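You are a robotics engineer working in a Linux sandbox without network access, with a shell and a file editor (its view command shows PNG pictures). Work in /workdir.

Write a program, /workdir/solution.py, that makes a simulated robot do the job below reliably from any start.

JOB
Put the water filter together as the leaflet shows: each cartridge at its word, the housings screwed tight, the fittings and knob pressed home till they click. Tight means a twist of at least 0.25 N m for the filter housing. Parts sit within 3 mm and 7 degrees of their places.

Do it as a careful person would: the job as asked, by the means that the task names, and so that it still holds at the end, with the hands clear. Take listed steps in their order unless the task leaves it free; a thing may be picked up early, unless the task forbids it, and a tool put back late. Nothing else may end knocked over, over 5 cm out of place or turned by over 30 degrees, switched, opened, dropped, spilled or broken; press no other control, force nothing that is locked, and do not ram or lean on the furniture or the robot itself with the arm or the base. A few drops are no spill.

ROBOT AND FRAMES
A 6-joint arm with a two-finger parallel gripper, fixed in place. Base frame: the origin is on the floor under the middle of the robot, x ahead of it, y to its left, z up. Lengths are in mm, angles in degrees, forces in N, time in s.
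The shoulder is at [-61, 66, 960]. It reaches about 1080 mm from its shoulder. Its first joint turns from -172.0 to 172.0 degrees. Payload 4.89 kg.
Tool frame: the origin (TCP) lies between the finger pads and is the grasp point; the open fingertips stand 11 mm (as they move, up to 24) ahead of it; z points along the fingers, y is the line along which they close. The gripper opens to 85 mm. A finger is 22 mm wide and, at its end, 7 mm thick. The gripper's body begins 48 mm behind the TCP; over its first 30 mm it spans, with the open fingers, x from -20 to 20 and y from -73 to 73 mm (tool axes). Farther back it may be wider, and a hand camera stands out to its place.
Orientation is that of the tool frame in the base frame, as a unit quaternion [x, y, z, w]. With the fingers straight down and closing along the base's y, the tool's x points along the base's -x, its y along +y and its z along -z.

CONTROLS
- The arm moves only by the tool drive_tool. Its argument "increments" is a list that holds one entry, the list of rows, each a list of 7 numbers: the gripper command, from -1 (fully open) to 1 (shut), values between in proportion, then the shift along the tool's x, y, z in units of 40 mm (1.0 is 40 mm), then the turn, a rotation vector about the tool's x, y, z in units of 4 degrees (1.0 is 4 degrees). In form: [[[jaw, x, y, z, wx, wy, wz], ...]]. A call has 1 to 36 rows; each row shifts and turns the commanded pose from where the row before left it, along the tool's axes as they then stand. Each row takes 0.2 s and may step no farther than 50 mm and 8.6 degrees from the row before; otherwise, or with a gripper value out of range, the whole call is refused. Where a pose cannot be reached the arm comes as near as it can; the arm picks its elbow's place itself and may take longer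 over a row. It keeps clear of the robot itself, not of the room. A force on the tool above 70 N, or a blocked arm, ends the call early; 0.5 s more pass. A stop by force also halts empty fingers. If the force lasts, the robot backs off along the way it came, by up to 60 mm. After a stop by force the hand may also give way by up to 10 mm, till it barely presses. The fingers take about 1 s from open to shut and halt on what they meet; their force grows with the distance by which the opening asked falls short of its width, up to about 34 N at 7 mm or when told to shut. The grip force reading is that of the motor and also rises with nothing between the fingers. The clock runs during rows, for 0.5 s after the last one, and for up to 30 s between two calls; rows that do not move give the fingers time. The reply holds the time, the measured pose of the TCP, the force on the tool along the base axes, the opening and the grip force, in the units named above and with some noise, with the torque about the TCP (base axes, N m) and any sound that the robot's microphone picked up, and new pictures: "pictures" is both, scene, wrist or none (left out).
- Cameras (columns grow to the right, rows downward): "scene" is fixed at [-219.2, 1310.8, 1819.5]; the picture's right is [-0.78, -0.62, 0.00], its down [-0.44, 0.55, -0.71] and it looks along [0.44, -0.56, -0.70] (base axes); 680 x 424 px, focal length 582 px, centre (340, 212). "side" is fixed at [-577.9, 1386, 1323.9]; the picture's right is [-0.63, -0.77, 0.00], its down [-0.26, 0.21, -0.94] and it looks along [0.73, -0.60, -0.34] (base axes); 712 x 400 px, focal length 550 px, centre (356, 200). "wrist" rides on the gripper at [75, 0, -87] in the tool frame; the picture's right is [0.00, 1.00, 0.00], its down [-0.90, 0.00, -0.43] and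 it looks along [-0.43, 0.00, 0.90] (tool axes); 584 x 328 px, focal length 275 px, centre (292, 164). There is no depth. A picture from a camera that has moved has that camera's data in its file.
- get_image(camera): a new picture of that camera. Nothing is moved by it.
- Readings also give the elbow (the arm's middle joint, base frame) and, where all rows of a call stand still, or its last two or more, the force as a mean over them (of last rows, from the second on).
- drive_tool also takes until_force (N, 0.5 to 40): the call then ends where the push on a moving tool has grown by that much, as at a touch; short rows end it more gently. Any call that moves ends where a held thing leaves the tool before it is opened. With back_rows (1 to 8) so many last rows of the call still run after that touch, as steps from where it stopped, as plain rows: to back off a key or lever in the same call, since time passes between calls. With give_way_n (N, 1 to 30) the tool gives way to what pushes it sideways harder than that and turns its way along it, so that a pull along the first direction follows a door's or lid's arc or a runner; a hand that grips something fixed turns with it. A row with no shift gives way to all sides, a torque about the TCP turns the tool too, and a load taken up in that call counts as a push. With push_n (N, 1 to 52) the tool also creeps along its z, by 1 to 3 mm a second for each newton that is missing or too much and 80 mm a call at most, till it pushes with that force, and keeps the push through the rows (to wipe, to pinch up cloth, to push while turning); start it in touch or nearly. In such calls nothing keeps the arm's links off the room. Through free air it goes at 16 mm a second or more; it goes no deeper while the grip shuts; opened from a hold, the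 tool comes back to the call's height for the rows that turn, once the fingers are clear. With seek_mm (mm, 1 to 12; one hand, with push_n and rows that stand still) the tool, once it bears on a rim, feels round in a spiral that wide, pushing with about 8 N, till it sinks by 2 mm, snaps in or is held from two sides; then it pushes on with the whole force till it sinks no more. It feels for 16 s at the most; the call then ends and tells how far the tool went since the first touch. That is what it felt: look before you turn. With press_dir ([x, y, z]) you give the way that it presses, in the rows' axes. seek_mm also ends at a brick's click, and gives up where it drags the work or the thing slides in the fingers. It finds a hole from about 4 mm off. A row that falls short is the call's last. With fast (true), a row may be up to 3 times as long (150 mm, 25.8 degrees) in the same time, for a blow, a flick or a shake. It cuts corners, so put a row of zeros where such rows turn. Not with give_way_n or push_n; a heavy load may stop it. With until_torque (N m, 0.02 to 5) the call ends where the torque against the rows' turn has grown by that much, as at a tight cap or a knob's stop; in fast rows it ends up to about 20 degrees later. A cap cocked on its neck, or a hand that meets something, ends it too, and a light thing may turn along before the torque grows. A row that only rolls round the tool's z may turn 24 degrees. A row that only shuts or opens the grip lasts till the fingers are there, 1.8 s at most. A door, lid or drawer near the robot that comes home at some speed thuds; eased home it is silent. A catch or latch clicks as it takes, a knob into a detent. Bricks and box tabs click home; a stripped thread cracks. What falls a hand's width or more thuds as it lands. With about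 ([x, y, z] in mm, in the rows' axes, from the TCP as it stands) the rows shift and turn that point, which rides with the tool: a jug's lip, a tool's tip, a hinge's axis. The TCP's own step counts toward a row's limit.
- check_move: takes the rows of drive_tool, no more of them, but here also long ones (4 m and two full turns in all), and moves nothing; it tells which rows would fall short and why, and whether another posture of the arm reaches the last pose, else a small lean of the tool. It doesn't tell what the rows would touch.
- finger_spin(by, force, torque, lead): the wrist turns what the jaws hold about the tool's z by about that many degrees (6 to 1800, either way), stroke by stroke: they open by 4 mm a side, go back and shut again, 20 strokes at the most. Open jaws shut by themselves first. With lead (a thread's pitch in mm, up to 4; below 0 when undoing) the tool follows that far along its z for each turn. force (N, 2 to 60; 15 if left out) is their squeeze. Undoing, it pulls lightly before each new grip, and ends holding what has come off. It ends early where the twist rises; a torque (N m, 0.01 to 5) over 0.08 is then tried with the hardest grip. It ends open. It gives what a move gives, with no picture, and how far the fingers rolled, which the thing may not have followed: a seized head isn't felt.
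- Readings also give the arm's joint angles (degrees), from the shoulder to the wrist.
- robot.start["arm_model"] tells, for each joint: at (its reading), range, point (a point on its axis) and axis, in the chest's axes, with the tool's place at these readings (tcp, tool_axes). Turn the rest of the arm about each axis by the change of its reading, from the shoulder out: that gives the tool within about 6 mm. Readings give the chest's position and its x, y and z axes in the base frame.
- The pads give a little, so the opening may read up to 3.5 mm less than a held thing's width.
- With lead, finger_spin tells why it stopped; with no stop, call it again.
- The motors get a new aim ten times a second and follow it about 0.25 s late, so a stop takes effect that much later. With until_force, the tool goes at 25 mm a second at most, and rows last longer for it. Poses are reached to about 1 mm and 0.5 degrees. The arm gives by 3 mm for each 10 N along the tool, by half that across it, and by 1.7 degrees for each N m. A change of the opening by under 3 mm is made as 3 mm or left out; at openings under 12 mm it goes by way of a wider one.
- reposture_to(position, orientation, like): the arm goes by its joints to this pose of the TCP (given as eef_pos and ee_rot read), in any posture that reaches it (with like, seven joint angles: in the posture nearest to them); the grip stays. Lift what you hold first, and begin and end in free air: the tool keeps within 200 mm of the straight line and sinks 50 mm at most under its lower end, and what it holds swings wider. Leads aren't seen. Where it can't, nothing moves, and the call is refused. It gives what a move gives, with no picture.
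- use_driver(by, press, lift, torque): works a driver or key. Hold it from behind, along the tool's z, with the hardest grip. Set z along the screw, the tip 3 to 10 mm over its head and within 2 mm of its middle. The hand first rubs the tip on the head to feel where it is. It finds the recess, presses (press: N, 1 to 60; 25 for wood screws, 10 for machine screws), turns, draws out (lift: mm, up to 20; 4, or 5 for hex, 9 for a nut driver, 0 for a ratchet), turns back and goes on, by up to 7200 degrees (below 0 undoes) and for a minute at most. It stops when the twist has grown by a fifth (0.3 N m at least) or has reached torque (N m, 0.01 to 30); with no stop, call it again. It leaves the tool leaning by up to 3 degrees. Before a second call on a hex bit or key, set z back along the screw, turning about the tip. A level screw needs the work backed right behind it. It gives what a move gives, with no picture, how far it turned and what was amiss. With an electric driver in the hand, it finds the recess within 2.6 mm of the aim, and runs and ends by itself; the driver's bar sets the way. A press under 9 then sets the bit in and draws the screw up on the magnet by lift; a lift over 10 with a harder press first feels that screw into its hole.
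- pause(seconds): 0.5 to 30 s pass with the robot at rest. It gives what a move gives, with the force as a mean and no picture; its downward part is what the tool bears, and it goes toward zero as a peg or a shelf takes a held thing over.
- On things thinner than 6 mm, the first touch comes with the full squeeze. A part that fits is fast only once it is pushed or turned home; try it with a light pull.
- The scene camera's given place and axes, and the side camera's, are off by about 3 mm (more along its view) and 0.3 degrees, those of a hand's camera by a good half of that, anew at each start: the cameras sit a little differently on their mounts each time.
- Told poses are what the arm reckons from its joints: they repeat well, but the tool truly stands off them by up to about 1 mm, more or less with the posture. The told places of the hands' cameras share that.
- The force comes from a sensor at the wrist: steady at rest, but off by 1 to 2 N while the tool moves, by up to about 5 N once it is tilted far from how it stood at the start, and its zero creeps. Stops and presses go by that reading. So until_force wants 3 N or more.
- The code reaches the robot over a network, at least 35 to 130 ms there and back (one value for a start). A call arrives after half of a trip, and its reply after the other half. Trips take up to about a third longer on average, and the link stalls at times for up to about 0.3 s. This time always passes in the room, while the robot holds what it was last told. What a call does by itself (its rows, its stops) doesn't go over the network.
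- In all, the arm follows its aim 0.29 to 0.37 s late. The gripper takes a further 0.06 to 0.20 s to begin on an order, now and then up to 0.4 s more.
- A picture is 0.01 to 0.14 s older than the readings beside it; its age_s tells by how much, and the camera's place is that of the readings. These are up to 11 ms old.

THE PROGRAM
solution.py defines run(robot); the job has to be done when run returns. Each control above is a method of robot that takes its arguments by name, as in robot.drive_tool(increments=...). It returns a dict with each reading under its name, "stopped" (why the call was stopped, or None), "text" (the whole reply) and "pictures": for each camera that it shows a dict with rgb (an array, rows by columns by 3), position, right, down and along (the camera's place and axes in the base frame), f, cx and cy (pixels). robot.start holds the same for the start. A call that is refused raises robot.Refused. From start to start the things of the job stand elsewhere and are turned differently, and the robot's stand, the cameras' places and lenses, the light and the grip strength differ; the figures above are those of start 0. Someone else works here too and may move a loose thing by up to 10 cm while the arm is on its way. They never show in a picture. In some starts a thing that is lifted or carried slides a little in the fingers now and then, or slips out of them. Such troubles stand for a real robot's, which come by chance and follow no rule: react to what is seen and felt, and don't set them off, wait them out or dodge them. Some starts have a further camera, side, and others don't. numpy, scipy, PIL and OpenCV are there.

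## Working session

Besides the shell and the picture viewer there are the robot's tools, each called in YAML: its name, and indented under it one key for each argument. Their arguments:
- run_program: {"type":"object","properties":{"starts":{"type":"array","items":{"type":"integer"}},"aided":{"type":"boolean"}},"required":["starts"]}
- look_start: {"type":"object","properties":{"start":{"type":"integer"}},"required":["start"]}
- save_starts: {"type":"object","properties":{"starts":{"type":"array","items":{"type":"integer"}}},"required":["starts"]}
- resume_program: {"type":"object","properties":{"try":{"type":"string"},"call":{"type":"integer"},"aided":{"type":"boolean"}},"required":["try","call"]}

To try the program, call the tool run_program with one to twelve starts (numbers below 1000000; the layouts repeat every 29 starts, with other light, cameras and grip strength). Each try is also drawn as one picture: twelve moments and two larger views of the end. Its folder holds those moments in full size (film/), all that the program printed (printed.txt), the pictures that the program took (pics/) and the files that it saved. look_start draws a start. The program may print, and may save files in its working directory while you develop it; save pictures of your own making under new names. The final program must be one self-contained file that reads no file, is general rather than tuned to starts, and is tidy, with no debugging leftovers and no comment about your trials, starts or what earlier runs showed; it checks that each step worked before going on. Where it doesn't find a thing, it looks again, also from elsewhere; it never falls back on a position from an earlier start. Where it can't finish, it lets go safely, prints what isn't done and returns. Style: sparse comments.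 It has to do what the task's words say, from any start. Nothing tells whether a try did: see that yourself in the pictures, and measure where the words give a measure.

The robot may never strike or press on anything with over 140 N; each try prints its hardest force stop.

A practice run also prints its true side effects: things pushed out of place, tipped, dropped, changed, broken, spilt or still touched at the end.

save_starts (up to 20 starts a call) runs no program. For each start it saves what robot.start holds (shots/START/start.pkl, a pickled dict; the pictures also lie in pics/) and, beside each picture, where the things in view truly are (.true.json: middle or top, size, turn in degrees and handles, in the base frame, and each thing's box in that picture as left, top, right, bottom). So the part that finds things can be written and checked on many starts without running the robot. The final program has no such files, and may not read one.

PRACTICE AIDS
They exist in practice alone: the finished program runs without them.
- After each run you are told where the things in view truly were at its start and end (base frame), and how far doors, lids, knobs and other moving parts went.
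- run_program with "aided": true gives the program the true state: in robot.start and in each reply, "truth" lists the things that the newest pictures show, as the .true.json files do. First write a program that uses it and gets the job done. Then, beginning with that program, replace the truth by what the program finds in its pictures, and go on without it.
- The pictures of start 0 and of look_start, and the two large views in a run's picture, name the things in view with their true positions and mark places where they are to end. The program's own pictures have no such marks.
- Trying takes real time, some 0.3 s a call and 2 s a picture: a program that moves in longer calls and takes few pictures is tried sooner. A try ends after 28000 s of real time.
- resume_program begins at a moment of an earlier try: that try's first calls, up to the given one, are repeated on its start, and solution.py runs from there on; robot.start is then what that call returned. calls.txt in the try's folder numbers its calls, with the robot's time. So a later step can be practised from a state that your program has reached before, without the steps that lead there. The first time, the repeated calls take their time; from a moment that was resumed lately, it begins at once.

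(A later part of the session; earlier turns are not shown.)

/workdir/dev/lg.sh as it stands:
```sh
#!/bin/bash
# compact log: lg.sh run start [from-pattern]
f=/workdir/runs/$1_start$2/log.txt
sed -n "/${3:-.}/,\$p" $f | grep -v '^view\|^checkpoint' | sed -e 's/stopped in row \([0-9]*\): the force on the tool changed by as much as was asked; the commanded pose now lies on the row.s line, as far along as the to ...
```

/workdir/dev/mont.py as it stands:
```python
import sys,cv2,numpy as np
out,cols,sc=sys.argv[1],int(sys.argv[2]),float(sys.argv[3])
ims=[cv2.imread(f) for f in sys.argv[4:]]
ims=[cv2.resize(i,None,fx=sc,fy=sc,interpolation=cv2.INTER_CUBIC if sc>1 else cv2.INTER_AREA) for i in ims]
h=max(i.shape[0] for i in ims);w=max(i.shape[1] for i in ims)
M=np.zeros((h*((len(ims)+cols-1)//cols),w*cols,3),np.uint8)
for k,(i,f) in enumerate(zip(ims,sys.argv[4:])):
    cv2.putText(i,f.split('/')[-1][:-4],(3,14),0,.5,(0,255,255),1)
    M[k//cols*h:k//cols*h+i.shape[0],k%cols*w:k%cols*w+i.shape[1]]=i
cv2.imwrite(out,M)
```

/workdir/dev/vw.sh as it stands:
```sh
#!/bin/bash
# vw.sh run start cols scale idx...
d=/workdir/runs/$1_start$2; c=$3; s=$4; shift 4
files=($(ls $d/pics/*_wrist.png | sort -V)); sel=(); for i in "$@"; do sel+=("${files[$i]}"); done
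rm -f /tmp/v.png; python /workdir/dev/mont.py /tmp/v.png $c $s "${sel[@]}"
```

View /tmp/v.png

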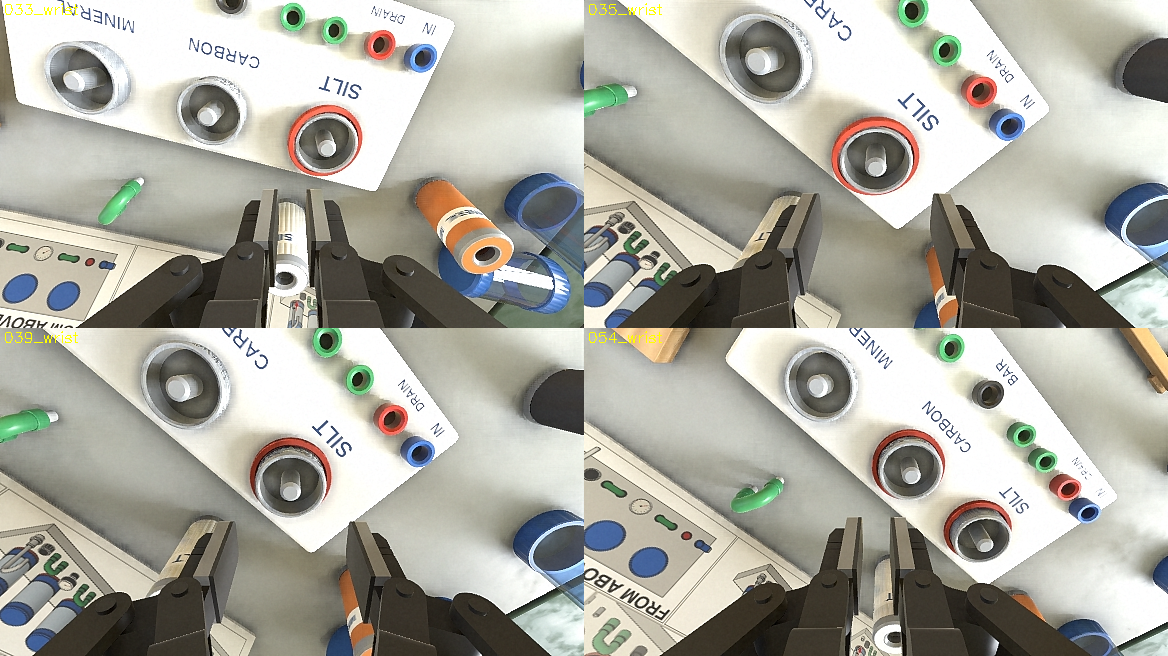

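run_program:
  starts: [60,63,66,73]

```text
start 60: the program ran to its end; ended at 861 s after 317 calls; force stops 0; side effects: none; picture: runs/023_start60/film.png
truly, at the start (base frame, mm): filter base middle [427.0, 560.0, 767.0], turned -90.0 degrees; housing seal middle [264.0, 629.0, 755.0], turned -86.0 degrees; silt cartridge middle [557.0, 642.0, 783.0], turned -57.0 degrees; housing seal middle [270.0, 541.0, 755.0], turned -86.0 degrees; carbon cartridge middle [290.0, 741.0, 783.0], turned -121.0 degrees; housing seal middle [276.0, 453.0, 755.0], turned -86.0 degrees; mineral cartridge middle [494.0, 774.0, 783.0], turned -61.0 degrees; link tube middle [571.0, 488.0, 763.0], turned -27.0 degrees; link tube middle [438.0, 193.0, 763.0], turned 87.0 degrees; filter housing middle [343.0, 859.0, 789.0], turned -110.0 degrees; filter housing middle [472.0, 875.0, 789.0], turned -97.0 degrees; filter housing middle [551.0, 865.0, 768.0], turned 89.0 degrees; inlet elbow middle [573.0, 169.0, 748.0], turned -59.0 degrees; drain stopper middle [331.0, 439.0, 748.0], turned -87.0 degrees; pressure gauge middle [601.0, 288.0, 758.0], turned 43.0 degrees; filter spout middle [301.0, 227.0, 749.0], turned -71.0 degrees
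truly, at the end (base frame, mm): filter base middle [427.0, 561.0, 767.0], turned -90.0 degrees; housing seal middle [459.0, 646.0, 771.0], turned -104.0 degrees; silt cartridge middle [459.0, 647.0, 811.0], turned -41.0 degrees; housing seal middle [459.0, 560.0, 771.0], turned -74.0 degrees; carbon cartridge middle [459.0, 561.0, 811.0], turned -105.0 degrees; housing seal middle [460.0, 474.0, 771.0], turned -69.0 degrees; mineral cartridge middle [460.0, 475.0, 811.0], turned -46.0 degrees; link tube middle [385.0, 613.0, 791.0], turned -89.0 degrees; link tube middle [386.0, 506.0, 791.0], turned -90.0 degrees; filter housing middle [460.0, 475.0, 823.0], turned -117.0 degrees; filter housing middle [459.0, 561.0, 823.0], turned -105.0 degrees; filter housing middle [459.0, 647.0, 823.0], turned 174.0 degrees; inlet elbow middle [573.0, 169.0, 748.0], turned -59.0 degrees; drain stopper middle [370.0, 660.0, 782.0], turned 167.0 degrees; pressure gauge middle [601.0, 288.0, 758.0], turned 43.0 degrees; filter spout middle [301.0, 227.0, 749.0], turned -71.0 degrees
Stopped: no stopper was found
Not done: stopper, elbow, gauge, knob, spout

start 63: the program ran to its end; ended at 1761 s after 811 calls; force stops 0; side effects: none; picture: runs/023_start63/film.png
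truly, at the start (base frame, mm): filter base middle [442.0, -525.0, 767.0], turned 179.0 degrees; housing seal middle [491.0, -374.0, 755.0], turned 176.0 degrees; silt cartridge middle [649.0, -652.0, 783.0], turned 141.0 degrees; housing seal middle [403.0, -368.0, 755.0], turned 176.0 degrees; carbon cartridge middle [626.0, -362.0, 783.0], turned 174.0 degrees; housing seal middle [315.0, -362.0, 755.0], turned 176.0 degrees; mineral cartridge middle [668.0, -544.0, 783.0], turned 29.0 degrees; link tube middle [76.0, -579.0, 763.0], turned 167.0 degrees; link tube middle [169.0, -704.0, 763.0], turned 110.0 degrees; filter housing middle [731.0, -385.0, 768.0], turned 137.0 degrees; filter housing middle [768.0, -548.0, 768.0], turned 123.0 degrees; filter housing middle [755.0, -695.0, 768.0], turned -120.0 degrees; inlet elbow middle [123.0, -548.0, 748.0], turned 5.0 degrees; drain stopper middle [236.0, -694.0, 748.0], turned -166.0 degrees; pressure gauge middle [360.0, -680.0, 758.0], turned -143.0 degrees; filter spout middle [91.0, -473.0, 755.0], turned 10.0 degrees
truly, at the end (base frame, mm): filter base middle [444.0, -526.0, 767.0], turned 179.0 degrees; housing seal middle [528.0, -560.0, 771.0], turned 177.0 degrees; silt cartridge middle [529.0, -560.0, 811.0], turned 156.0 degrees; housing seal middle [443.0, -558.0, 771.0], turned -175.0 degrees; carbon cartridge middle [443.0, -558.0, 811.0], turned -171.0 degrees; housing seal middle [357.0, -555.0, 771.0], turned -174.0 degrees; mineral cartridge middle [357.0, -556.0, 811.0], turned 29.0 degrees; link tube middle [391.0, -483.0, 791.0], turned -2.0 degrees; link tube middle [498.0, -485.0, 791.0], turned 179.0 degrees; filter housing middle [357.0, -556.0, 823.0], turned 98.0 degrees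; filter housing middle [443.0, -558.0, 823.0], turned 94.0 degrees; filter housing middle [529.0, -560.0, 823.0], turned 144.0 degrees; inlet elbow middle [583.0, -487.0, 787.0], turned -180.0 degrees; drain stopper middle [545.0, -486.0, 782.0], turned 98.0 degrees; pressure gauge middle [445.0, -484.0, 786.0], turned 179.0 degrees; filter spout middle [320.0, -458.0, 832.0], turned 174.0 degrees
Stopped: no spout was found
Not done: spout

start 66: the program ran to its end; ended at 1143 s after 410 calls; force stops 0; side effects: none; picture: runs/023_start66/film.png
truly, at the start (base frame, mm): filter base middle [509.0, -579.0, 767.0], turned 180.0 degrees; housing seal middle [607.0, -431.0, 755.0], turned 174.0 degrees; silt cartridge middle [587.0, -725.0, 783.0], turned 23.0 degrees; housing seal middle [520.0, -422.0, 755.0], turned 174.0 degrees; carbon cartridge middle [732.0, -484.0, 783.0], turned 63.0 degrees; housing seal middle [432.0, -413.0, 755.0], turned 174.0 degrees; mineral cartridge middle [702.0, -596.0, 783.0], turned -162.0 degrees; link tube middle [114.0, -544.0, 763.0], turned 117.0 degrees; link tube middle [306.0, -721.0, 763.0], turned -127.0 degrees; filter housing middle [820.0, -436.0, 768.0], turned -111.0 degrees; filter housing middle [811.0, -563.0, 768.0], turned -87.0 degrees; filter housing middle [733.0, -703.0, 768.0], turned 53.0 degrees; inlet elbow middle [412.0, -700.0, 748.0], turned 41.0 degrees; drain stopper middle [136.0, -490.0, 748.0], turned -29.0 degrees; pressure gauge middle [127.0, -704.0, 758.0], turned 58.0 degrees; filter spout middle [329.0, -455.0, 749.0], turned -69.0 degrees
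truly, at the end (base frame, mm): filter base middle [509.0, -579.0, 767.0], turned -180.0 degrees; housing seal middle [595.0, -612.0, 771.0], turned 158.0 degrees; silt cartridge middle [595.0, -611.0, 811.0], turned 53.0 degrees; housing seal middle [509.0, -611.0, 771.0], turned -171.0 degrees; carbon cartridge middle [509.0, -611.0, 811.0], turned 78.0 degrees; housing seal middle [423.0, -611.0, 771.0], turned -168.0 degrees; mineral cartridge middle [423.0, -611.0, 811.0], turned -162.0 degrees; link tube middle [454.0, -537.0, 791.0], turned 180.0 degrees; link tube middle [563.0, -537.0, 791.0], turned 0.0 degrees; filter housing middle [423.0, -611.0, 823.0], turned -126.0 degrees; filter housing middle [595.0, -611.0, 823.0], turned -164.0 degrees; filter housing middle [509.0, -611.0, 823.0], turned 52.0 degrees; inlet elbow middle [647.0, -537.0, 787.0], turned -179.0 degrees; drain stopper middle [609.0, -537.0, 782.0], turned 126.0 degrees; pressure gauge middle [509.0, -537.0, 786.0], turned -179.0 degrees; filter spout middle [388.0, -515.0, 832.0], turned 147.0 degrees
Stopped: no spout was found
Not done: spout

start 73: the program ran to its end; ended at 1147 s after 438 calls; force stops 0; side effects: none; picture: runs/023_start73/film.png
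truly, at the start (base frame, mm): filter base middle [478.0, 453.0, 767.0], turned -93.0 degrees; housing seal middle [328.0, 559.0, 755.0], turned -97.0 degrees; silt cartridge middle [622.0, 589.0, 783.0], turned -149.0 degrees; housing seal middle [318.0, 472.0, 755.0], turned -97.0 degrees; carbon cartridge middle [399.0, 698.0, 783.0], turned 167.0 degrees; housing seal middle [307.0, 385.0, 755.0], turned -97.0 degrees; mineral cartridge middle [562.0, 676.0, 783.0], turned -127.0 degrees; link tube middle [605.0, 433.0, 763.0], turned 52.0 degrees; link tube middle [714.0, 107.0, 763.0], turned -73.0 degrees; filter housing middle [391.0, 775.0, 768.0], turned -10.0 degrees; filter housing middle [475.0, 747.0, 789.0], turned -90.0 degrees; filter housing middle [680.0, 755.0, 768.0], turned -29.0 degrees; inlet elbow middle [415.0, 45.0, 748.0], turned 147.0 degrees; drain stopper middle [472.0, 108.0, 748.0], turned 169.0 degrees; pressure gauge middle [299.0, 295.0, 758.0], turned 83.0 degrees; filter spout middle [645.0, 242.0, 749.0], turned -141.0 degrees
truly, at the end (base frame, mm): filter base middle [478.0, 453.0, 767.0], turned -92.0 degrees; housing seal middle [514.0, 537.0, 771.0], turned -158.0 degrees; silt cartridge middle [514.0, 537.0, 811.0], turned -119.0 degrees; housing seal middle [511.0, 452.0, 771.0], turned -92.0 degrees; carbon cartridge middle [510.0, 452.0, 811.0], turned 122.0 degrees; housing seal middle [507.0, 365.0, 771.0], turned -96.0 degrees; mineral cartridge middle [506.0, 365.0, 811.0], turned -127.0 degrees; link tube middle [438.0, 508.0, 791.0], turned -92.0 degrees; link tube middle [434.0, 400.0, 791.0], turned -92.0 degrees; filter housing middle [506.0, 366.0, 823.0], turned -29.0 degrees; filter housing middle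 [510.0, 452.0, 823.0], turned -110.0 degrees; filter housing middle [513.0, 538.0, 823.0], turned 127.0 degrees; inlet elbow middle [442.0, 593.0, 787.0], turned -93.0 degrees; drain stopper middle [440.0, 555.0, 782.0], turned 105.0 degrees; pressure gauge middle [436.0, 455.0, 786.0], turned -90.0 degrees; filter spout middle [407.0, 329.0, 832.0], turned -93.0 degrees
Stopped: no spout was found
Not done: spout
```

```bash
cd /workdir; dev/lg.sh 023 60 'CARRY housing' | grep -v '^base\|^confirm\|^load\|^bring\|^held' | head -120
```

```text
CARRY housing ([-315.2, 44.5, 0.3]), tilt, 0.1, yaw, 0.2) to ([0., 32., 40.]), tilt, 0.0, yaw, -0.0) seated cost 2.4 gape 74.3 tilts [30. 30.]
pick housing short 1.2 None opening 56.0 56.3 F [-1.09 -0.24 1.52]
insert housing 0 height 0.1 F@24 [-0.7 -0.2 1.4] []
seated housing 0.7 126 [0.1 -0.9 0.5 0. ]
seated housing 0.63 111 [0. -1. 0.4 0. ]
stroke 320 0.05 [0.6 0.2 0.3] 56.4 []
stroke 640 0.04 [0. 0.3 0. ] 56.0 []
stroke 960 0.05 [2.1 -2.6 -0.2] 56.8 []
stopped stopped in row 33: the torque grew by the amount asked; the commanded pose is now the measured one 125 -0.37 [0.8 0.8 0.5] []
stroke 1088 0.55 [1.7 0.4 -0.1] 56.8 []
seated housing 0.64 106 [0. -0.7 0.5 0. ]
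DONE housing 294.2
CARRY housing ([-354. , 124.2, 28.3]), tilt, 90.0, yaw, -0.7) to ([-86., 32., 40.]), tilt, 0.0, yaw, 90.0) seated cost 5.1 gape 74.3 tilts [30. 60.]
pick housing short 2.1 None opening 56.8 56.3 F [-0.15 -0.73 0.25]
insert housing 0 height -0.7 F@24 [-1.1 0.6 3.5] []
seated housing 0.76 120 [0.1 -1.2 0.1 0. ]
seated housing 0.65 110 [0. -1. 0.4 0. ]
stroke 320 0.03 [0.5 -3.1 0.3] 56.4 []
stroke 640 0.05 [0.5 -0.3 -0.4] 55.6 []
stroke 960 0.0 [-0.1 -0.2 0.4] 56.4 []
stopped stopped in row 34: the torque grew by the amount asked; the commanded pose is now the measured one 126 -0.36 [-1. 0.6 1.2] []
stroke 1087 0.43 [1.3 0.8 -0.4] 56.8 []
seated housing 0.7 105 [0. -0.8 0.7 0. ]
DONE housing 384.1
CARRY housing ([-298.6, -81.7, 0.1]), tilt, 0.1, yaw, -0.3) to ([86., 32., 40.]), tilt, 0.0, yaw, 0.0) seated cost 1.7 gape 74.3 tilts [15. 15.]
pick housing short 2.5 None opening 56.4 56.3 F [-0.72 0.17 2.13]
insert housing 0 height -0.5 F@25 [-1.6 0.1 0.5] []
seated housing 0.62 120 [0.1 -1.3 0.1 0. ]
seated housing 0.63 111 [0.1 -1.4 0.5 0. ]
stroke 320 0.03 [-1.1 2.8 0.3] 56.4 []
stroke 640 0.03 [-0.2 3. 0. ] 56.8 []
stroke 960 0.04 [-0.6 0.8 -0.2] 56.8 []
stopped stopped in row 33: the torque grew by the amount asked; the commanded pose is now the measured one 124 -0.47 [0.4 0. 0.4] []
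stroke 1085 0.44 [-1.1 -0.7 1.7] 56.0 []
seated housing 0.66 106 [0. -0.4 0.6 0. ]
DONE housing 474.2
CARRY link ([73.8, 142.8, 0.2]), tilt, 0.1, yaw, 62.3) to ([-54., -42., 28.]), tilt, 0.0, yaw, -0.0) seated cost 2.4 gape 59.9 tilts [0. 0.]
pick link short 0.9 None opening 42.0 41.9 F [-0.04 0.06 0.32]
insert link 0 height 0.3 None [-0.4 0.4 0.6] []
seated link 0.53 88 [0. 0. 0.3 0.2]
seated link 0.57 81 [0. 0.1 0.4 0.8]
press link 26 [0.5 1. 1.4] F@14 [-0.2 -0.7 3.7] []
press link 38 [0.2 0.3 1. ] F@16 [-0.2 -0.5 4.1] []
seated link 0.55 86 [0. 0. 0.4 0.6]
DONE link 512.8
CARRY link ([368.5, 8.1, -0.2]), tilt, 0.1, yaw, -3.8) to ([115.8, 133.3, 0.2]), tilt, 0.1, yaw, -135.3) aside cost 10.0 gape 29.4 tilts [15. 15.]
pick link short 1.1 None opening 12.0 11.4 F [0.24 0.94 -0.02]
CARRY link ([115.2, 132.9, 0.2]), tilt, 0.1, yaw, -135.1) to ([54., -42., 28.]), tilt, 0.0, yaw, 180.0) seated cost 2.3 gape 59.9 tilts [0. 0.]
pick link short 0.5 None opening 42.0 41.9 F [0.22 0.29 0.35]
insert link 0 height 0.6 None [-0.1 0.1 2.5] []
seated link 0.55 84 [0.1 0.1 0.4 0.3]
seated link 0.57 79 [0.1 0. 0.4 0.3]
press link 26 [0.5 1.6 1. ] F@13 [0.2 0.5 2.6] []
press link 38 [0.5 1.6 1. ] F@14 [0.2 -0.7 3.8] []
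seated link 0.58 81 [0. 0.1 0.4 1.7]
DONE link 578.3
CARRY stopper ([134.3, -97. , 7.6]), tilt, 90.0, yaw, -177.8) to ([52., 134., 8.]), tilt, 90.0, yaw, -0.3) aside cost 21.0 gape 45.5 tilts [15. 15.]
seek stopper [330.04 438.28 747.6 ]
admit stopper 0.83 True ([83.6, -114.1, 7.6]), tilt, 90.0, yaw, -175.5)
CARRY stopper ([83.6, -114.1, 7.6]), tilt, 90.0, yaw, -175.5) to ([52., 134., 8.]), tilt, 90.0, yaw, -0.3) aside cost 21.1 gape 45.5 tilts [0. 0.]
pick stopper short 0.5 None opening 27.9 27.5 F [0.19 -0.1 0.54]
CARRY stopper ([52.6, 131.7, 8. ]), tilt, 90.0, yaw, 0.2) to ([-100., -42., 28.]), tilt, 0.0, yaw, 90.0) seated cost 9.6 gape 33.8 tilts [38. 52.]
pick stopper short 0.7 None opening 15.6 15.8 F [0.32 -0.65 0.23]
insert stopper 0 height 9.4 F@9 [-0.8 0.5 2.2] []
insert stopper 1 height 11.1 F@5 [0. 0.5 3.6] []
insert stopper 2 height 10.4 F@5 [-0.3 0.4 2.6] []
insert stopper 3 height 10.7 F@5 [-0.1 0.7 3.5] []
insert stopper 4 height 9.1 F@5 [-0.2 0.4 2.2] []
insert stopper 5 height 11.0 F@5 [0.1 0.6 3. ] []
insert stopper 6 height 10.7 F@5 [0. 0.5 3.2] []
insert stopper 7 height 10.2 F@5 [0. 0.9 3.4] []
insert stopper 8 height -0.6 None [-0.7 0.1 3.1] []
seated stopper 0.19 43 [0. -1. 0.1 0. ]
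seated stopper 0.2 41 [0. -1. 0. 0.]
seek stopper [384.26 660.62 780.25]
admit stopper 0.21 False ([-99.9, -57.7, 65.5]), tilt, 177.1, yaw, -135.2)
admit stopper 0.28 False ([-82.3, -65. , 44.3]), tilt, 89.3, yaw, 151.3)
admit stopper 0.24 False ([-98.6, -58.9, 68.1]), tilt, 171.4, yaw, 44.6)
admit stopper 0.26 False ([-99.6, -58.7, 68.8]), tilt, 172.9, yaw, -165.4)
admit stopper 0.27 False ([-81.8, -59.8, 38.2]), tilt, 75.7, yaw, 167.8)
seek stopper None
admit stopper 0.21 False ([-98.9, -57.1, 67.6]), tilt, 175.4, yaw, 44.8)
admit stopper 0.23 False ([-99.2, -57.7, 66.6]), tilt, 176.6, yaw, -165.3)
admit stopper 0.28 False ([-79.6, -60.8, 38.1]), tilt, 87.7, yaw, 164.8)
```

```bash
cd /workdir; grep -n -A62 'CARRY stopper (array(\[ 52' runs/023_start60/log.txt | sed -e "s/array(//g; s/'//g; s/  */ /g; s/\[ /[/g" | cut -c1-150
```

```text
300:CARRY stopper ([52.6, 131.7, 8. ]), tilt, 90.0, yaw, 0.2) to ([-100., -42., 28.]), tilt, 0.0, yaw, 90.0) seated cost 9.6 gape 33.8 tilts [38. 52.]
301-view 94 [558. 422. 842.] 639.1
302-confirm stopper 0.83 [0.5 0.2 0. ] 0.8
303-view 95 [559. 459. 794.] 640.9
304-confirm stopper 0.83 [-0. -0.1 0. ] 0.3
305-pick stopper short 0.7 None opening 15.6 15.8 F [0.32 -0.65 0.23]
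306-view 96 [559. 478. 770.] 644.7
307-held 0.72 [0.3 0.2 0.2][0.2 0.1 -0.3]
308-bring True 30 None 15.6
309-view 97 [360. 660. 825.] 651.8
310-load stopper 0.52 [0. 0.1 0. ][-0.2 -0. 0.2] slid 0.57 [-3. 0.2 5. ][-0.3 0.1 0.4]
311-base 0.7 243 [-0.2 0.2 -0.6] 0.01
312-insert stopper 0 height 9.4 stopped in row 9: the force on the tool changed by as much as was asked; the commanded pose now lies on the rows line,
313-view 98 [360. 660. 808.] 655.9
314-load stopper 0.38 [-0. 0.1 -0. ][-0. -0. 0.1] slid 0.51 [-2.9 -0. 7. ][-0.5 -8.1 0.5]
315-base 0.6 215 [-0.2 0. -0.5] 0.02
316-insert stopper 1 height 11.1 stopped in row 5: the force on the tool changed by as much as was asked; the commanded pose now lies on the rows line
317-view 99 [356. 661. 815.] 660.4
318-load stopper 0.53 [0.2 -0. 0.2][-0.1 0.1 0.1] slid 0.62 [-1. 0. -2.][0.3 8.1 -0.4]
319-base 0.67 244 [0.2 0. -0.2] -0.02
320-insert stopper 2 height 10.4 stopped in row 5: the force on the tool changed by as much as was asked; the commanded pose now lies on the rows line
321-view 100 [353. 661. 814.] 664.9
322-load stopper 0.54 [0. -0. 0.][-0. 0.1 0. ] slid 0.65 [0. 0.1 -4. ][0.5 8.1 -0.6]
323-base 0.66 259 [-0. 0.1 -0.4] 0.01
324-insert stopper 3 height 10.7 stopped in row 5: the force on the tool changed by as much as was asked; the commanded pose now lies on the rows line
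325-view 101 [359. 660. 814.] 669.4
326-load stopper 0.58 [0. -0. 0.][0. 0.1 -0. ] slid 0.63 [2.2 0. -7.9][0.6 8. -0.7]
327-base 0.69 243 [-0.1 0. -0.4] -0.01
328-insert stopper 4 height 9.1 stopped in row 5: the force on the tool changed by as much as was asked; the commanded pose now lies on the rows line,
329-view 102 [352. 660. 813.] 673.9
330-load stopper 0.59 [-0.1 -0. -0.1][-0.1 0.1 0.1] slid 0.61 [0.9 0.1 -6. ][0.5 8.1 -0.6]
331-base 0.63 255 [0.2 0.1 -0.4] -0.01
332-insert stopper 5 height 11.0 stopped in row 5: the force on the tool changed by as much as was asked; the commanded pose now lies on the rows line
333-view 103 [355. 662. 814.] 678.5
334-load stopper 0.62 [-0.1 -0. -0.1][-0.1 0.1 0.1] slid 0.63 [-1. 0.1 -3. ][0.5 8.1 -0.5]
335-base 0.66 246 [-0.1 0. -0.2] -0.01
336-insert stopper 6 height 10.7 stopped in row 5: the force on the tool changed by as much as was asked; the commanded pose now lies on the rows line
337-view 104 [355. 659. 814.] 683.0
338-load stopper 0.61 [0. -0. 0.][-0. 0.1 0. ] slid 0.67 [-0.9 0.1 -2.9][0.6 8.2 -0.6]
339-base 0.65 257 [0. -0.1 -0.2] -0.01
340-insert stopper 7 height 10.2 stopped in row 5: the force on the tool changed by as much as was asked; the commanded pose now lies on the rows line
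341-view 105 [361. 660. 814.] 687.5
342-load stopper 0.64 [-0. -0. -0.][0. 0.1 -0. ] slid 0.64 [1. 0.1 -6. ][0.6 8. -0.6]
343-base 0.69 242 [-0.1 -0.1 -0.3] -0.02
344-insert stopper 8 height -0.6 None [-0.7 0.1 3.1] []
345-view 106 [294. 661. 859.] 696.7
346-base 0.75 316 [0.3 -0.1 -0.1] -0.0
347-seated stopper 0.19 43 [0. -1. 0.1 0. ]
348-view 107 [375. 661. 884.] 700.0
349-base 0.79 271 [-0.3 0.2 0.1] 0.07
350-seated stopper 0.2 41 [0. -1. 0. 0.]
351-seek stopper [384.26 660.62 780.25]
352-view 108 [366. 660. 977.] 702.1
353-view 109 [427. 763. 973.] 703.7
354-view 110 [400. 683. 897.] 709.9
355-view 111 [416. 727. 894.] 711.3
356-admit stopper 0.21 False ([-99.9, -57.7, 65.5]), tilt, 177.1, yaw, -135.2)
357-view 112 [399. 677. 889.] 713.0
358-view 113 [415. 721. 886.] 714.3
359-admit stopper 0.28 False ([-82.3, -65. , 44.3]), tilt, 89.3, yaw, 151.3)
360-view 114 [620. 140. 1004.] 718.6
361-view 115 [400. 141. 1003.] 720.6
362-view 116 [390. 321. 1004.] 722.4
```

```bash
cd /workdir; dev/vw.sh 023 60 2 1.0 96 97 98 99 105 107
```

```text
(no output)
```

View /tmp/v.png

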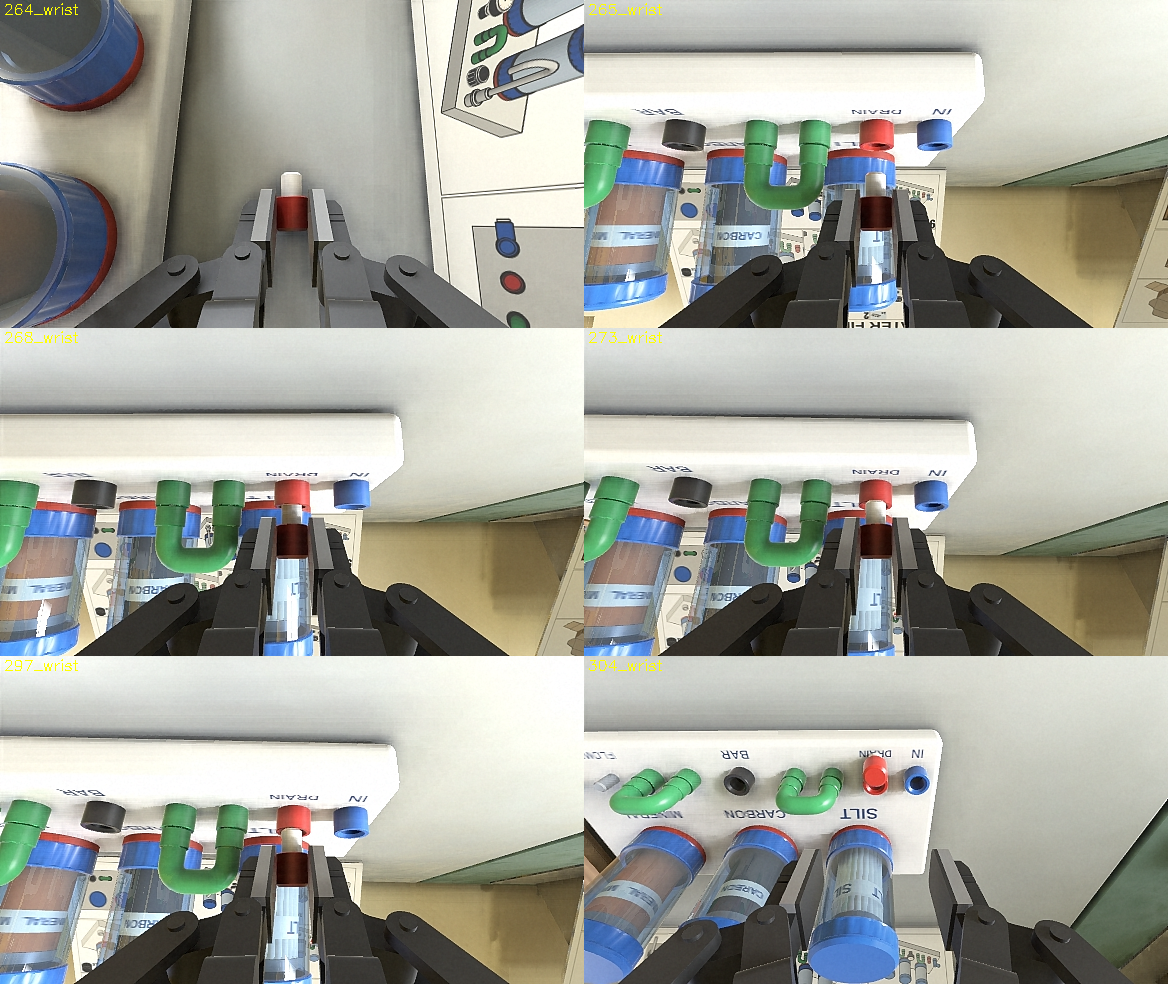

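```bash
cd /workdir; W=150 dev/lg.sh 023 63 'CARRY link' | grep -v '^base\|^confirm\|^bring\|^held\|^pick' | head -150
```

```text
CARRY link ([269.7, 185.7, -0.4]), tilt, 0.1, yaw, 111.0) to ([-54., -42., 28.]), tilt, 0.0, yaw, 180.0) seated cost 2.4 gape 59.9 tilts [0. 0.]
load link 0.68 [0. 0.1 -0. ][0.3 0. -0.1] slid 0.68 [0.9 0.1 -1.1][0.4 -0.4 -0.1]
insert link 0 height 0.0 None [0. 0.2 0.4] []
seated link 0.63 82 [0. -0.1 0.2 0.9]
seated link 0.67 70 [0.1 -0.6 0.6 0.2]
press link 26 [-0.2 0.7 1.1] F@13 [-0.3 0.2 3.1] []
press link 38 [-0.4 0.8 1. ] F@15 [-0.1 0.8 4.6] []
seated link 0.64 77 [0. -0. 0.2 0.5]
DONE link 616.8
CARRY link ([366.6, 60.7, -0.1]), tilt, 0.1, yaw, 167.5) to ([54., -42., 28.]), tilt, 0.0, yaw, -0.0) seated cost 15.0 gape 53.9 tilts [45. 45.]
load link 0.57 [-0. -0.1 -0. ][-1.1 0. -0.1] slid 0.64 [2.1 -0.5 -1.9][-1.2 3.7 0.1]
insert link 0 height 1.8 F@11 [0.9 -0.3 0.1] []
seated link 0.6 93 [0.1 0.5 0.4 1.7]
seated link 0.6 79 [0.1 0.7 0.4 0.3]
press link 26 [-0.5 0.6 1.3] F@14 [-0.1 0.4 1.7] []
press link 38 [-0.4 0.5 1.2] F@14 [-0.7 0.1 3.8] []
seated link 0.65 79 [0.1 0.6 0.3 0.1]
DONE link 661.5
CARRY stopper ([216.4, 177.1, 7.4]), tilt, 90.0, yaw, -164.0) to ([-131.5, -186. , 8.1]), tilt, 90.0, yaw, 180.0) aside cost 16.1 gape 45.5 tilts [0. 
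load stopper 0.74 [0. -0.1 -0. ][0. 0. 0.1] slid 0.72 [-1.1 -0.1 -0.1][-0.1 8. 0.2]
CARRY stopper ([-132.7, -183.3, 8.1]), tilt, 90.0, yaw, 179.5) to ([-100., -42., 28.]), tilt, 0.0, yaw, 30.0) seated cost 5.6 gape 33.8 tilts [52. 38.
load stopper 0.64 [-0. -0.2 -0. ][0.2 -0.1 -0.1] slid 0.86 [-6. 0.2 9. ][0.1 3.9 -0.1]
insert stopper 0 height 9.4 F@9 [0.6 1.9 -0.8] []
load stopper 0.81 [0. -0. 0.][0.1 0. -0.1] slid 0.81 [-1.8 0. 0.1][0.2 3.8 -0.2]
insert stopper 1 height 9.4 F@4 [-0.2 1.1 -1.1] []
load stopper 0.83 [-0. 0. -0.][0.1 0. -0.1] slid 0.84 [-1.9 0. 0.1][0.2 3.8 -0.2]
insert stopper 2 height 9.6 F@5 [0.2 1.2 -0.5] []
load stopper 0.85 [0. -0. 0.][0.1 0.1 -0.1] slid 0.85 [-1.8 0. 0.1][0.2 3.8 -0.2]
insert stopper 3 height 9.5 F@5 [0.9 1. -0.8] []
load stopper 0.83 [-0. 0. -0.][0. 0. -0.] slid 0.82 [-2.6 0.2 4.2][0.1 0.1 -0.1]
insert stopper 4 height 9.7 F@5 [0.3 0.5 -1.3] []
load stopper 0.83 [0. -0. 0.][0.1 0.1 -0.1] slid 0.82 [-1.8 0. 0.1][0.1 3.8 -0.1]
insert stopper 5 height 9.7 F@5 [0.3 0.8 -0.7] []
load stopper 0.84 [-0. 0. -0.][0.3 0. -0.3] slid 0.83 [-1.9 0.1 3. ][0.6 0. -0.5]
insert stopper 6 height 9.6 F@5 [0.2 1.2 -1. ] []
load stopper 0.85 [-0. -0. -0.][0.1 0. -0.1] slid 0.84 [-1.9 0.1 0.1][0.2 3.8 -0.2]
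insert stopper 7 height 8.3 F@6 [-0.1 1. -1.6] []
load stopper 0.85 [-0.1 0. -0.1][-0.2 -0.1 0.2] slid 0.81 [-2.7 0.2 4.2][0. -0. -0.]
insert stopper 8 height 8.5 F@4 [0.8 1.7 -1.9] []
load stopper 0.63 [-0. -0.2 -0. ][-0.3 0.1 0.2] slid 0.58 [-0.8 -0.2 0.1][-0.2 4.1 0.1]
CARRY stopper ([-133.8, -181.7, 8.1]), tilt, 90.0, yaw, 179.0) to ([-100., -42., 28.]), tilt, 0.0, yaw, 0.0) seated cost 6.0 gape 33.8 tilts [52. 38.]
load stopper 0.72 [0.1 0. 0.1][0.5 -0.1 -0.4] slid 0.7 [-8.8 -0. 13.1][1.3 7.8 -1.1]
insert stopper 0 height 11.6 F@8 [-0.2 1.8 -0.6] []
load stopper 0.71 [-0. 0.1 -0. ][0.2 -0.1 -0.1] slid 0.76 [-9. 0.1 13. ][0.5 7.7 -0.5]
insert stopper 1 height 13.4 F@4 [0.1 1.3 -1.2] []
load stopper 0.71 [0. 0. 0.][-0.1 -0.1 0. ] slid 0.84 [-7. 0.3 10. ][0.2 7.8 -0.2]
insert stopper 2 height 11.0 F@7 [0. 0.8 -1.3] []
load stopper 0.69 [-0. 0. -0.][0.1 -0.1 -0.1] slid 0.79 [-8.1 0.2 12.9][0.5 4. -0.4]
insert stopper 3 height 13.4 F@4 [0.5 1.7 -2.1] []
load stopper 0.7 [0. 0. 0.][-0. -0.1 0. ] slid 0.83 [-7. 0.2 10. ][0.3 7.8 -0.3]
insert stopper 4 height 11.6 F@6 [-0.6 1.9 -1.4] []
load stopper 0.7 [-0. 0. -0.][-0. -0.1 0. ] slid 0.81 [-7.9 0.1 11.1][0.6 7.8 -0.5]
insert stopper 5 height 12.9 F@5 [0.6 1.6 -1.5] []
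load stopper 0.7 [0.1 -0. 0.1][0. -0.1 -0. ] slid 0.79 [-7. 0. 10.][0.7 7.9 -0.6]
insert stopper 6 height 12.4 F@5 [-0.4 1.4 -1.1] []
load stopper 0.71 [0. 0. 0.][-0.2 -0.1 0.1] slid 0.8 [-7. 0.3 10. ][0.2 7.8 -0.2]
insert stopper 7 height 13.0 F@4 [0.1 0.3 -0.1] []
load stopper 0.72 [-0. -0. -0.][0.1 -0.1 -0.1] slid 0.86 [-7.1 0.2 9.9][0.5 7.9 -0.4]
insert stopper 8 height 13.6 F@5 [-0.9 1.9 -0.5] []
load stopper 0.61 [0.1 0. 0. ][0. -0.1 -0. ] slid 0.61 [-1. 0.1 2. ][-0. -0.1 0. ]
CARRY stopper ([-132.3, -178.1, 8.1]), tilt, 90.0, yaw, -179.2) to ([-100., -42., 28.]), tilt, 0.0, yaw, 90.0) seated cost 7.2 gape 33.8 tilts [45. 45
load stopper 0.78 [0.1 -0. 0.1][0.2 0.1 -0.2] slid 0.85 [-1.9 0.1 2.1][0.3 3.9 -0.4]
insert stopper 0 height 9.7 F@9 [1.9 0. -0.5] []
load stopper 0.62 [0.1 0. 0.1][0.2 0.2 -0.2] slid 0.61 [-1.9 0.1 2.1][0.3 3.9 -0.3]
insert stopper 1 height 11.9 F@4 [1.7 0.2 -0.3] []
load stopper 0.74 [-0.1 0. -0.1][0.1 0.1 -0.1] slid 0.79 [-2.9 0.2 3.1][0.2 3.8 -0.2]
insert stopper 2 height 1.8 F@8 [2. 0.1 1.1] []
seated stopper 0.66 61 [0.1 1.6 0.3 0. ]
seated stopper 0.61 55 [0.1 2.2 0.3 0. ]
press stopper 26 [-0.1 0. 1.8] F@15 [-1. 1.7 4. ] [heard: snap]
seated stopper 0.69 54 [0. 0.5 0.2 0. ]
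DONE stopper 852.2
CARRY elbow ([313.5, 9.8, 8. ]), tilt, 90.1, yaw, 96.8) to ([-221.3, -157. , 8.3]), tilt, 89.9, yaw, -45.1) aside cost 26.4 gape 31.4 tilts [0. 0.]
load elbow 0.7 [-0.5 -0.2 -0.3][-0.1 0.1 1.3] slid 0.64 [-2.1 -0.5 2.9][-0.5 0.1 0.7]
CARRY elbow ([-221.3, -157.3, 8.3]), tilt, 89.9, yaw, -44.4) to ([-130., -42., 28.]), tilt, 0.0, yaw, 90.0) seated cost 15.8 gape 51.0 tilts [45. 45.]
load elbow 0.39 [-0.2 0. -0.1][0.3 0.1 -0.9] slid 0.43 [-0.9 -0.3 1.1][0.1 7.9 -0.3]
insert elbow 0 height 15.4 F@6 [0.5 0.8 -0.9] [heard: snap]
load elbow 0.41 [-0.1 0. -0. ][0.2 -0. -0.7] slid 0.6 [-4. -0.2 7. ][0.7 -16. -1.2]
seated elbow 0.83 79 [0.2 -1.2 1.7 89.9]
CARRY elbow ([-130.1, -42.2, 26.8]), tilt, 1.7, yaw, 89.9) to ([-130., -42., 28.]), tilt, 0.0, yaw, 0.0) seated cost 7.6 gape 45.0 tilts [2. 0.]
load elbow 0.74 [0.1 -0.2 0. ][0.3 0.2 1.3] slid 0.7 [-1.9 -0.1 2.1][0.9 3.6 0.6]
insert elbow 0 height 7.0 F@10 [0.6 -0.4 0.6] [heard: snap]
load elbow 0.66 [-0. -0.1 -0. ][-0.1 -0. 0.6] slid 0.65 [-0. -0.1 -0. ][-0.2 -0.1 1. ]
insert elbow 1 height 7.1 F@6 [0.1 1. 0. ] [heard: snap]
load elbow 0.68 [-0. -0.1 -0. ][-0. -0. 0.5] slid 0.68 [-0.1 -0.1 -0.1][-0.1 -0.1 0.8]
insert elbow 2 height 7.7 F@5 [-0.7 -2.5 0.8] [heard: snap]
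load elbow 0.66 [0. -0. 0.][0. -0.1 0.3] slid 0.66 [0. -0. 0.][0. -0.1 0.5]
insert elbow 3 height 7.6 F@5 [-0.7 0.9 -0.3] [heard: snap]
load elbow 0.65 [-0. -0. -0.][-0.1 -0. 0.3] slid 0.65 [-0. -0. -0.][-0.1 -0. 0.5]
insert elbow 4 height 9.4 F@4 [-0.3 0.3 0.7] [heard: snap]
load elbow 0.63 [0. -0. 0.][0. -0. 0.] slid 0.62 [-1.9 0.1 3. ][0.4 0.4 0.1]
insert elbow 5 height 7.6 F@5 [0.1 -0.3 0.3] [heard: snap]
load elbow 0.63 [0. -0. -0.][-0. -0.1 0. ] slid 0.63 [0. -0. -0.][-0. -0.1 0. ]
insert elbow 6 height 7.2 F@5 [0.8 -0.3 0.4] [heard: snap]
load elbow 0.65 [-0. 0. -0.][-0.1 -0.1 0. ] slid 0.65 [-0. 0. -0.][-0.1 -0.1 0.1]
insert elbow 7 height 9.5 F@4 [0.3 -0.1 0.9] [heard: snap]
load elbow 0.67 [0. -0. -0.][0.1 0. 0.1] slid 0.67 [0. -0. -0.][0.1 0. 0.2]
insert elbow 8 height 9.4 F@5 [0.9 -0.6 -0.1] [heard: snap]
load elbow 0.54 [0.1 -0.3 0.1][0.2 0.2 1.1] slid 0.57 [-3. -0.2 4. ][1. 3.6 0.3]
CARRY elbow ([-133.3, -41.9, 27.2]), tilt, 4.7, yaw, 89.2) to ([-130., -42., 28.]), tilt, 0.0, yaw, 0.0) seated cost 10.3 gape 51.0 tilts [11. 15.]
load elbow 0.57 [-0.2 -0. -0.1][-1.4 -0.1 0.5] slid 0.57 [-0.9 -0.1 2. ][-2. -7.6 -0.3]
insert elbow 0 height 8.6 F@10 [-0.5 0.1 -0.3] [heard: snap]
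load elbow 0.49 [-0. -0.1 0. ][-0.2 -0.1 -0.1] slid 0.5 [-1.8 -0. 3.1][-0.4 -3.8 0. ]
insert elbow 1 height 9.8 F@4 [0.6 0.2 0.6] [heard: snap]
load elbow 0.61 [-0.1 -0.1 -0. ][-0.1 -0.3 0.4] slid 0.62 [-1. -0. 1.9][-0.4 -3.7 -0.3]
insert elbow 2 height 10.1 F@4 [-0.1 1. 0.3] [heard: snap]
load elbow 0.58 [-0.1 -0. -0. ][0. -0.3 0.3] slid 0.57 [-2. 0.1 3. ][-0.1 -0.2 0.1]
insert elbow 3 height 9.9 F@5 [0. -1. -0.2] [heard: snap]
load elbow 0.57 [-0. -0. 0.][-0.1 -0.3 0.3] slid 0.56 [-1.9 0.1 3. ][-0.2 -0.2 0.1]
insert elbow 4 height 11.1 F@4 [0.2 1.1 0.2] [heard: snap]
load elbow 0.59 [-0. -0. 0.][0.1 -0.3 0.3] slid 0.58 [-1.9 0.2 3.1][-0.1 -0.2 -0.2]
insert elbow 5 height 10.8 F@5 [0.2 0.9 0.1] [heard: snap]
load elbow 0.57 [0. 0. 0.][0.1 -0.2 0. ] slid 0.55 [-1.9 0.2 3.1][-0.1 -0. -0.5]
insert elbow 6 height 10.5 F@5 [0. 0.1 0.2] [heard: snap]
load elbow 0.59 [-0. 0. 0.][0. -0.2 0. ] slid 0.58 [-1.9 0.2 3. ][-0.1 0. -0.5]
insert elbow 7 height 11.5 F@4 [0. -0.2 0.1] [heard: snap]
load elbow 0.62 [0. 0. 0.][-0. -0.2 -0. ] slid 0.62 [-1.1 0.1 1.9][-0.1 -0.1 -0.6]
insert elbow 8 height 11.8 F@5 [-0.2 0.9 0.5] [heard: snap]
load elbow 0.72 [-0.4 -0.1 -0.2][-1. -0.4 1.2] slid 0.73 [-0. -0.2 0. ][-1.6 -4. 0.5]
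CARRY elbow ([-134.5, -42.2, 31.2]), tilt, 5.6, yaw, 88.6) to ([-130., -42., 28.]), tilt, 0.0, yaw, -0.0) seated cost 12.4 gape 23.0 tilts [20. 15.]
load elbow 0.55 [-0.1 0.1 -0.1][0. -0. -0.4] slid 0.55 [-4. 0.1 5. ][-0.4 -8. -0.6]
insert elbow 0 height 11.7 F@8 [0.4 0.6 1. ] [heard: snap]
load elbow 0.52 [0. 0.2 0. ][-0.1 -0. 0.4] slid 0.6 [4.2 -0. -6.9][0.6 12. 0.1]
insert elbow 1 height 13.4 F@5 [-0.4 0.6 0. ] [heard: snap]
load elbow 0.53 [-0. 0.1 -0. ][0. -0. 0.3] slid 0.55 [-4.9 0.1 6.1][-0.3 -8. 0.2]
insert elbow 2 height 10.3 F@6 [0.3 0.9 -0.5] [heard: snap]
load elbow 0.53 [0. 0. 0.][-0.1 -0. 0.1] slid 0.6 [2.1 -0.1 -3.9][0.7 7.9 -0.1]
insert elbow 3 height 13.1 F@4 [0.1 0.3 0. ] [heard: snap]
load elbow 0.54 [-0. 0. -0.][-0. -0. 0.1] slid 0.53 [-5.9 0.1 7. ][-0.7 -8. 0.1]
insert elbow 4 height 10.7 F@6 [0.7 0.9 -0.4] [heard: snap]
load elbow 0.58 [0.1 0. 0. ][-0.3 0. 0. ] slid 0.62 [2.1 -0.1 -2.9][0.7 3.9 -0.1]
insert elbow 5 height 11.5 F@4 [0.1 -0.2 0. ] [heard: snap]
load elbow 0.55 [-0. 0. -0.][-0.1 -0. 0.1] slid 0.7 [-10.1 0. 11.9][-0.3 -16. 0.3]
insert elbow 6 height 13.2 F@5 [0.4 2. -0.1] [heard: snap]
load elbow 0.55 [0. 0. -0.][-0.1 -0. 0. ] slid 0.69 [-10. 0. 12.][-0.2 -16. 0.4]
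insert elbow 7 height 13.1 F@5 [0.8 1.4 -0.5] [heard: snap]
load elbow 0.56 [-0. -0. -0.][0.1 -0. 0. ] slid 0.57 [-5.9 0.1 7. ][-0.5 -8. 0.1]
insert elbow 8 height 12.5 F@5 [1.5 0.7 -0.1] [heard: snap]
load elbow 0.41 [-0.1 -0.3 -0.1][-0.4 -0. -0.3] slid 0.47 [-5.1 0.1 6. ][-0.4 -8. 0.1]
CARRY elbow ([-131. , -40.5, 30.6]), tilt, 5.7, yaw, 84.6) to ([-130., -42., 28.]), tilt, 0.0, yaw, 0.0) seated cost 6.0 gape 28.0 tilts [21. 15.]
CARRY elbow ([-128.3, -40.5, 26.8]), tilt, 4.7, yaw, 83.8) to ([-130., -42., 28.]), tilt, 0.0, yaw, -0.0) seated cost 17.3 gape 45.0 tilts [5. 0.]
CARRY elbow ([-138.7, -42.9, 28.6]), tilt, 13.3, yaw, 88.5) to ([-130., -42., 28.]), tilt, 0.0, yaw, 0.0) seated cost 13.9 gape 23.0 tilts [22. 15.]
CARRY elbow ([-132.9, -40.7, 27.4]), tilt, 4.6, yaw, 84.7) to ([-130., -42., 28.]), tilt, 0.0, yaw, -0.0) seated cost 18.6 gape 51.0 tilts [12. 15.]
CARRY elbow ([-142.2, -42.8, 31. ]), tilt, 21.2, yaw, 85.5) to ([-130., -42., 28.]), tilt, 0.0, yaw, -135.0) seated cost 19.5 gape 51.0 tilts [17. 38.
load elbow 0.28 [-0.2 -0.3 -0.1][0.6 -0. -0.2] slid 0.52 [-1.9 -0. 3.1][-1.6 -20.3 1.6]
insert elbow 0 height 0.1 None [1.5 -1.8 1.3] [heard: snap]
seated elbow 0.63 98 [0.1 0.5 0.4 135.7]
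CARRY elbow ([-130.1, -42.1, 28.5]), tilt, 0.4, yaw, -135.7) to ([-130., -42., 28.]), tilt, 0.0, yaw, 0.0) seated cost 11.4 gape 28.0 tilts [0. 0.]
load elbow 0.81 [0.1 -0.1 0.1][0. -0.1 0.3] slid 0.8 [0.1 -0.2 0.1][0. -0.2 0.4]
insert elbow 0 height 7.2 F@10 [0.5 0.9 0.7] [heard: snap]
```

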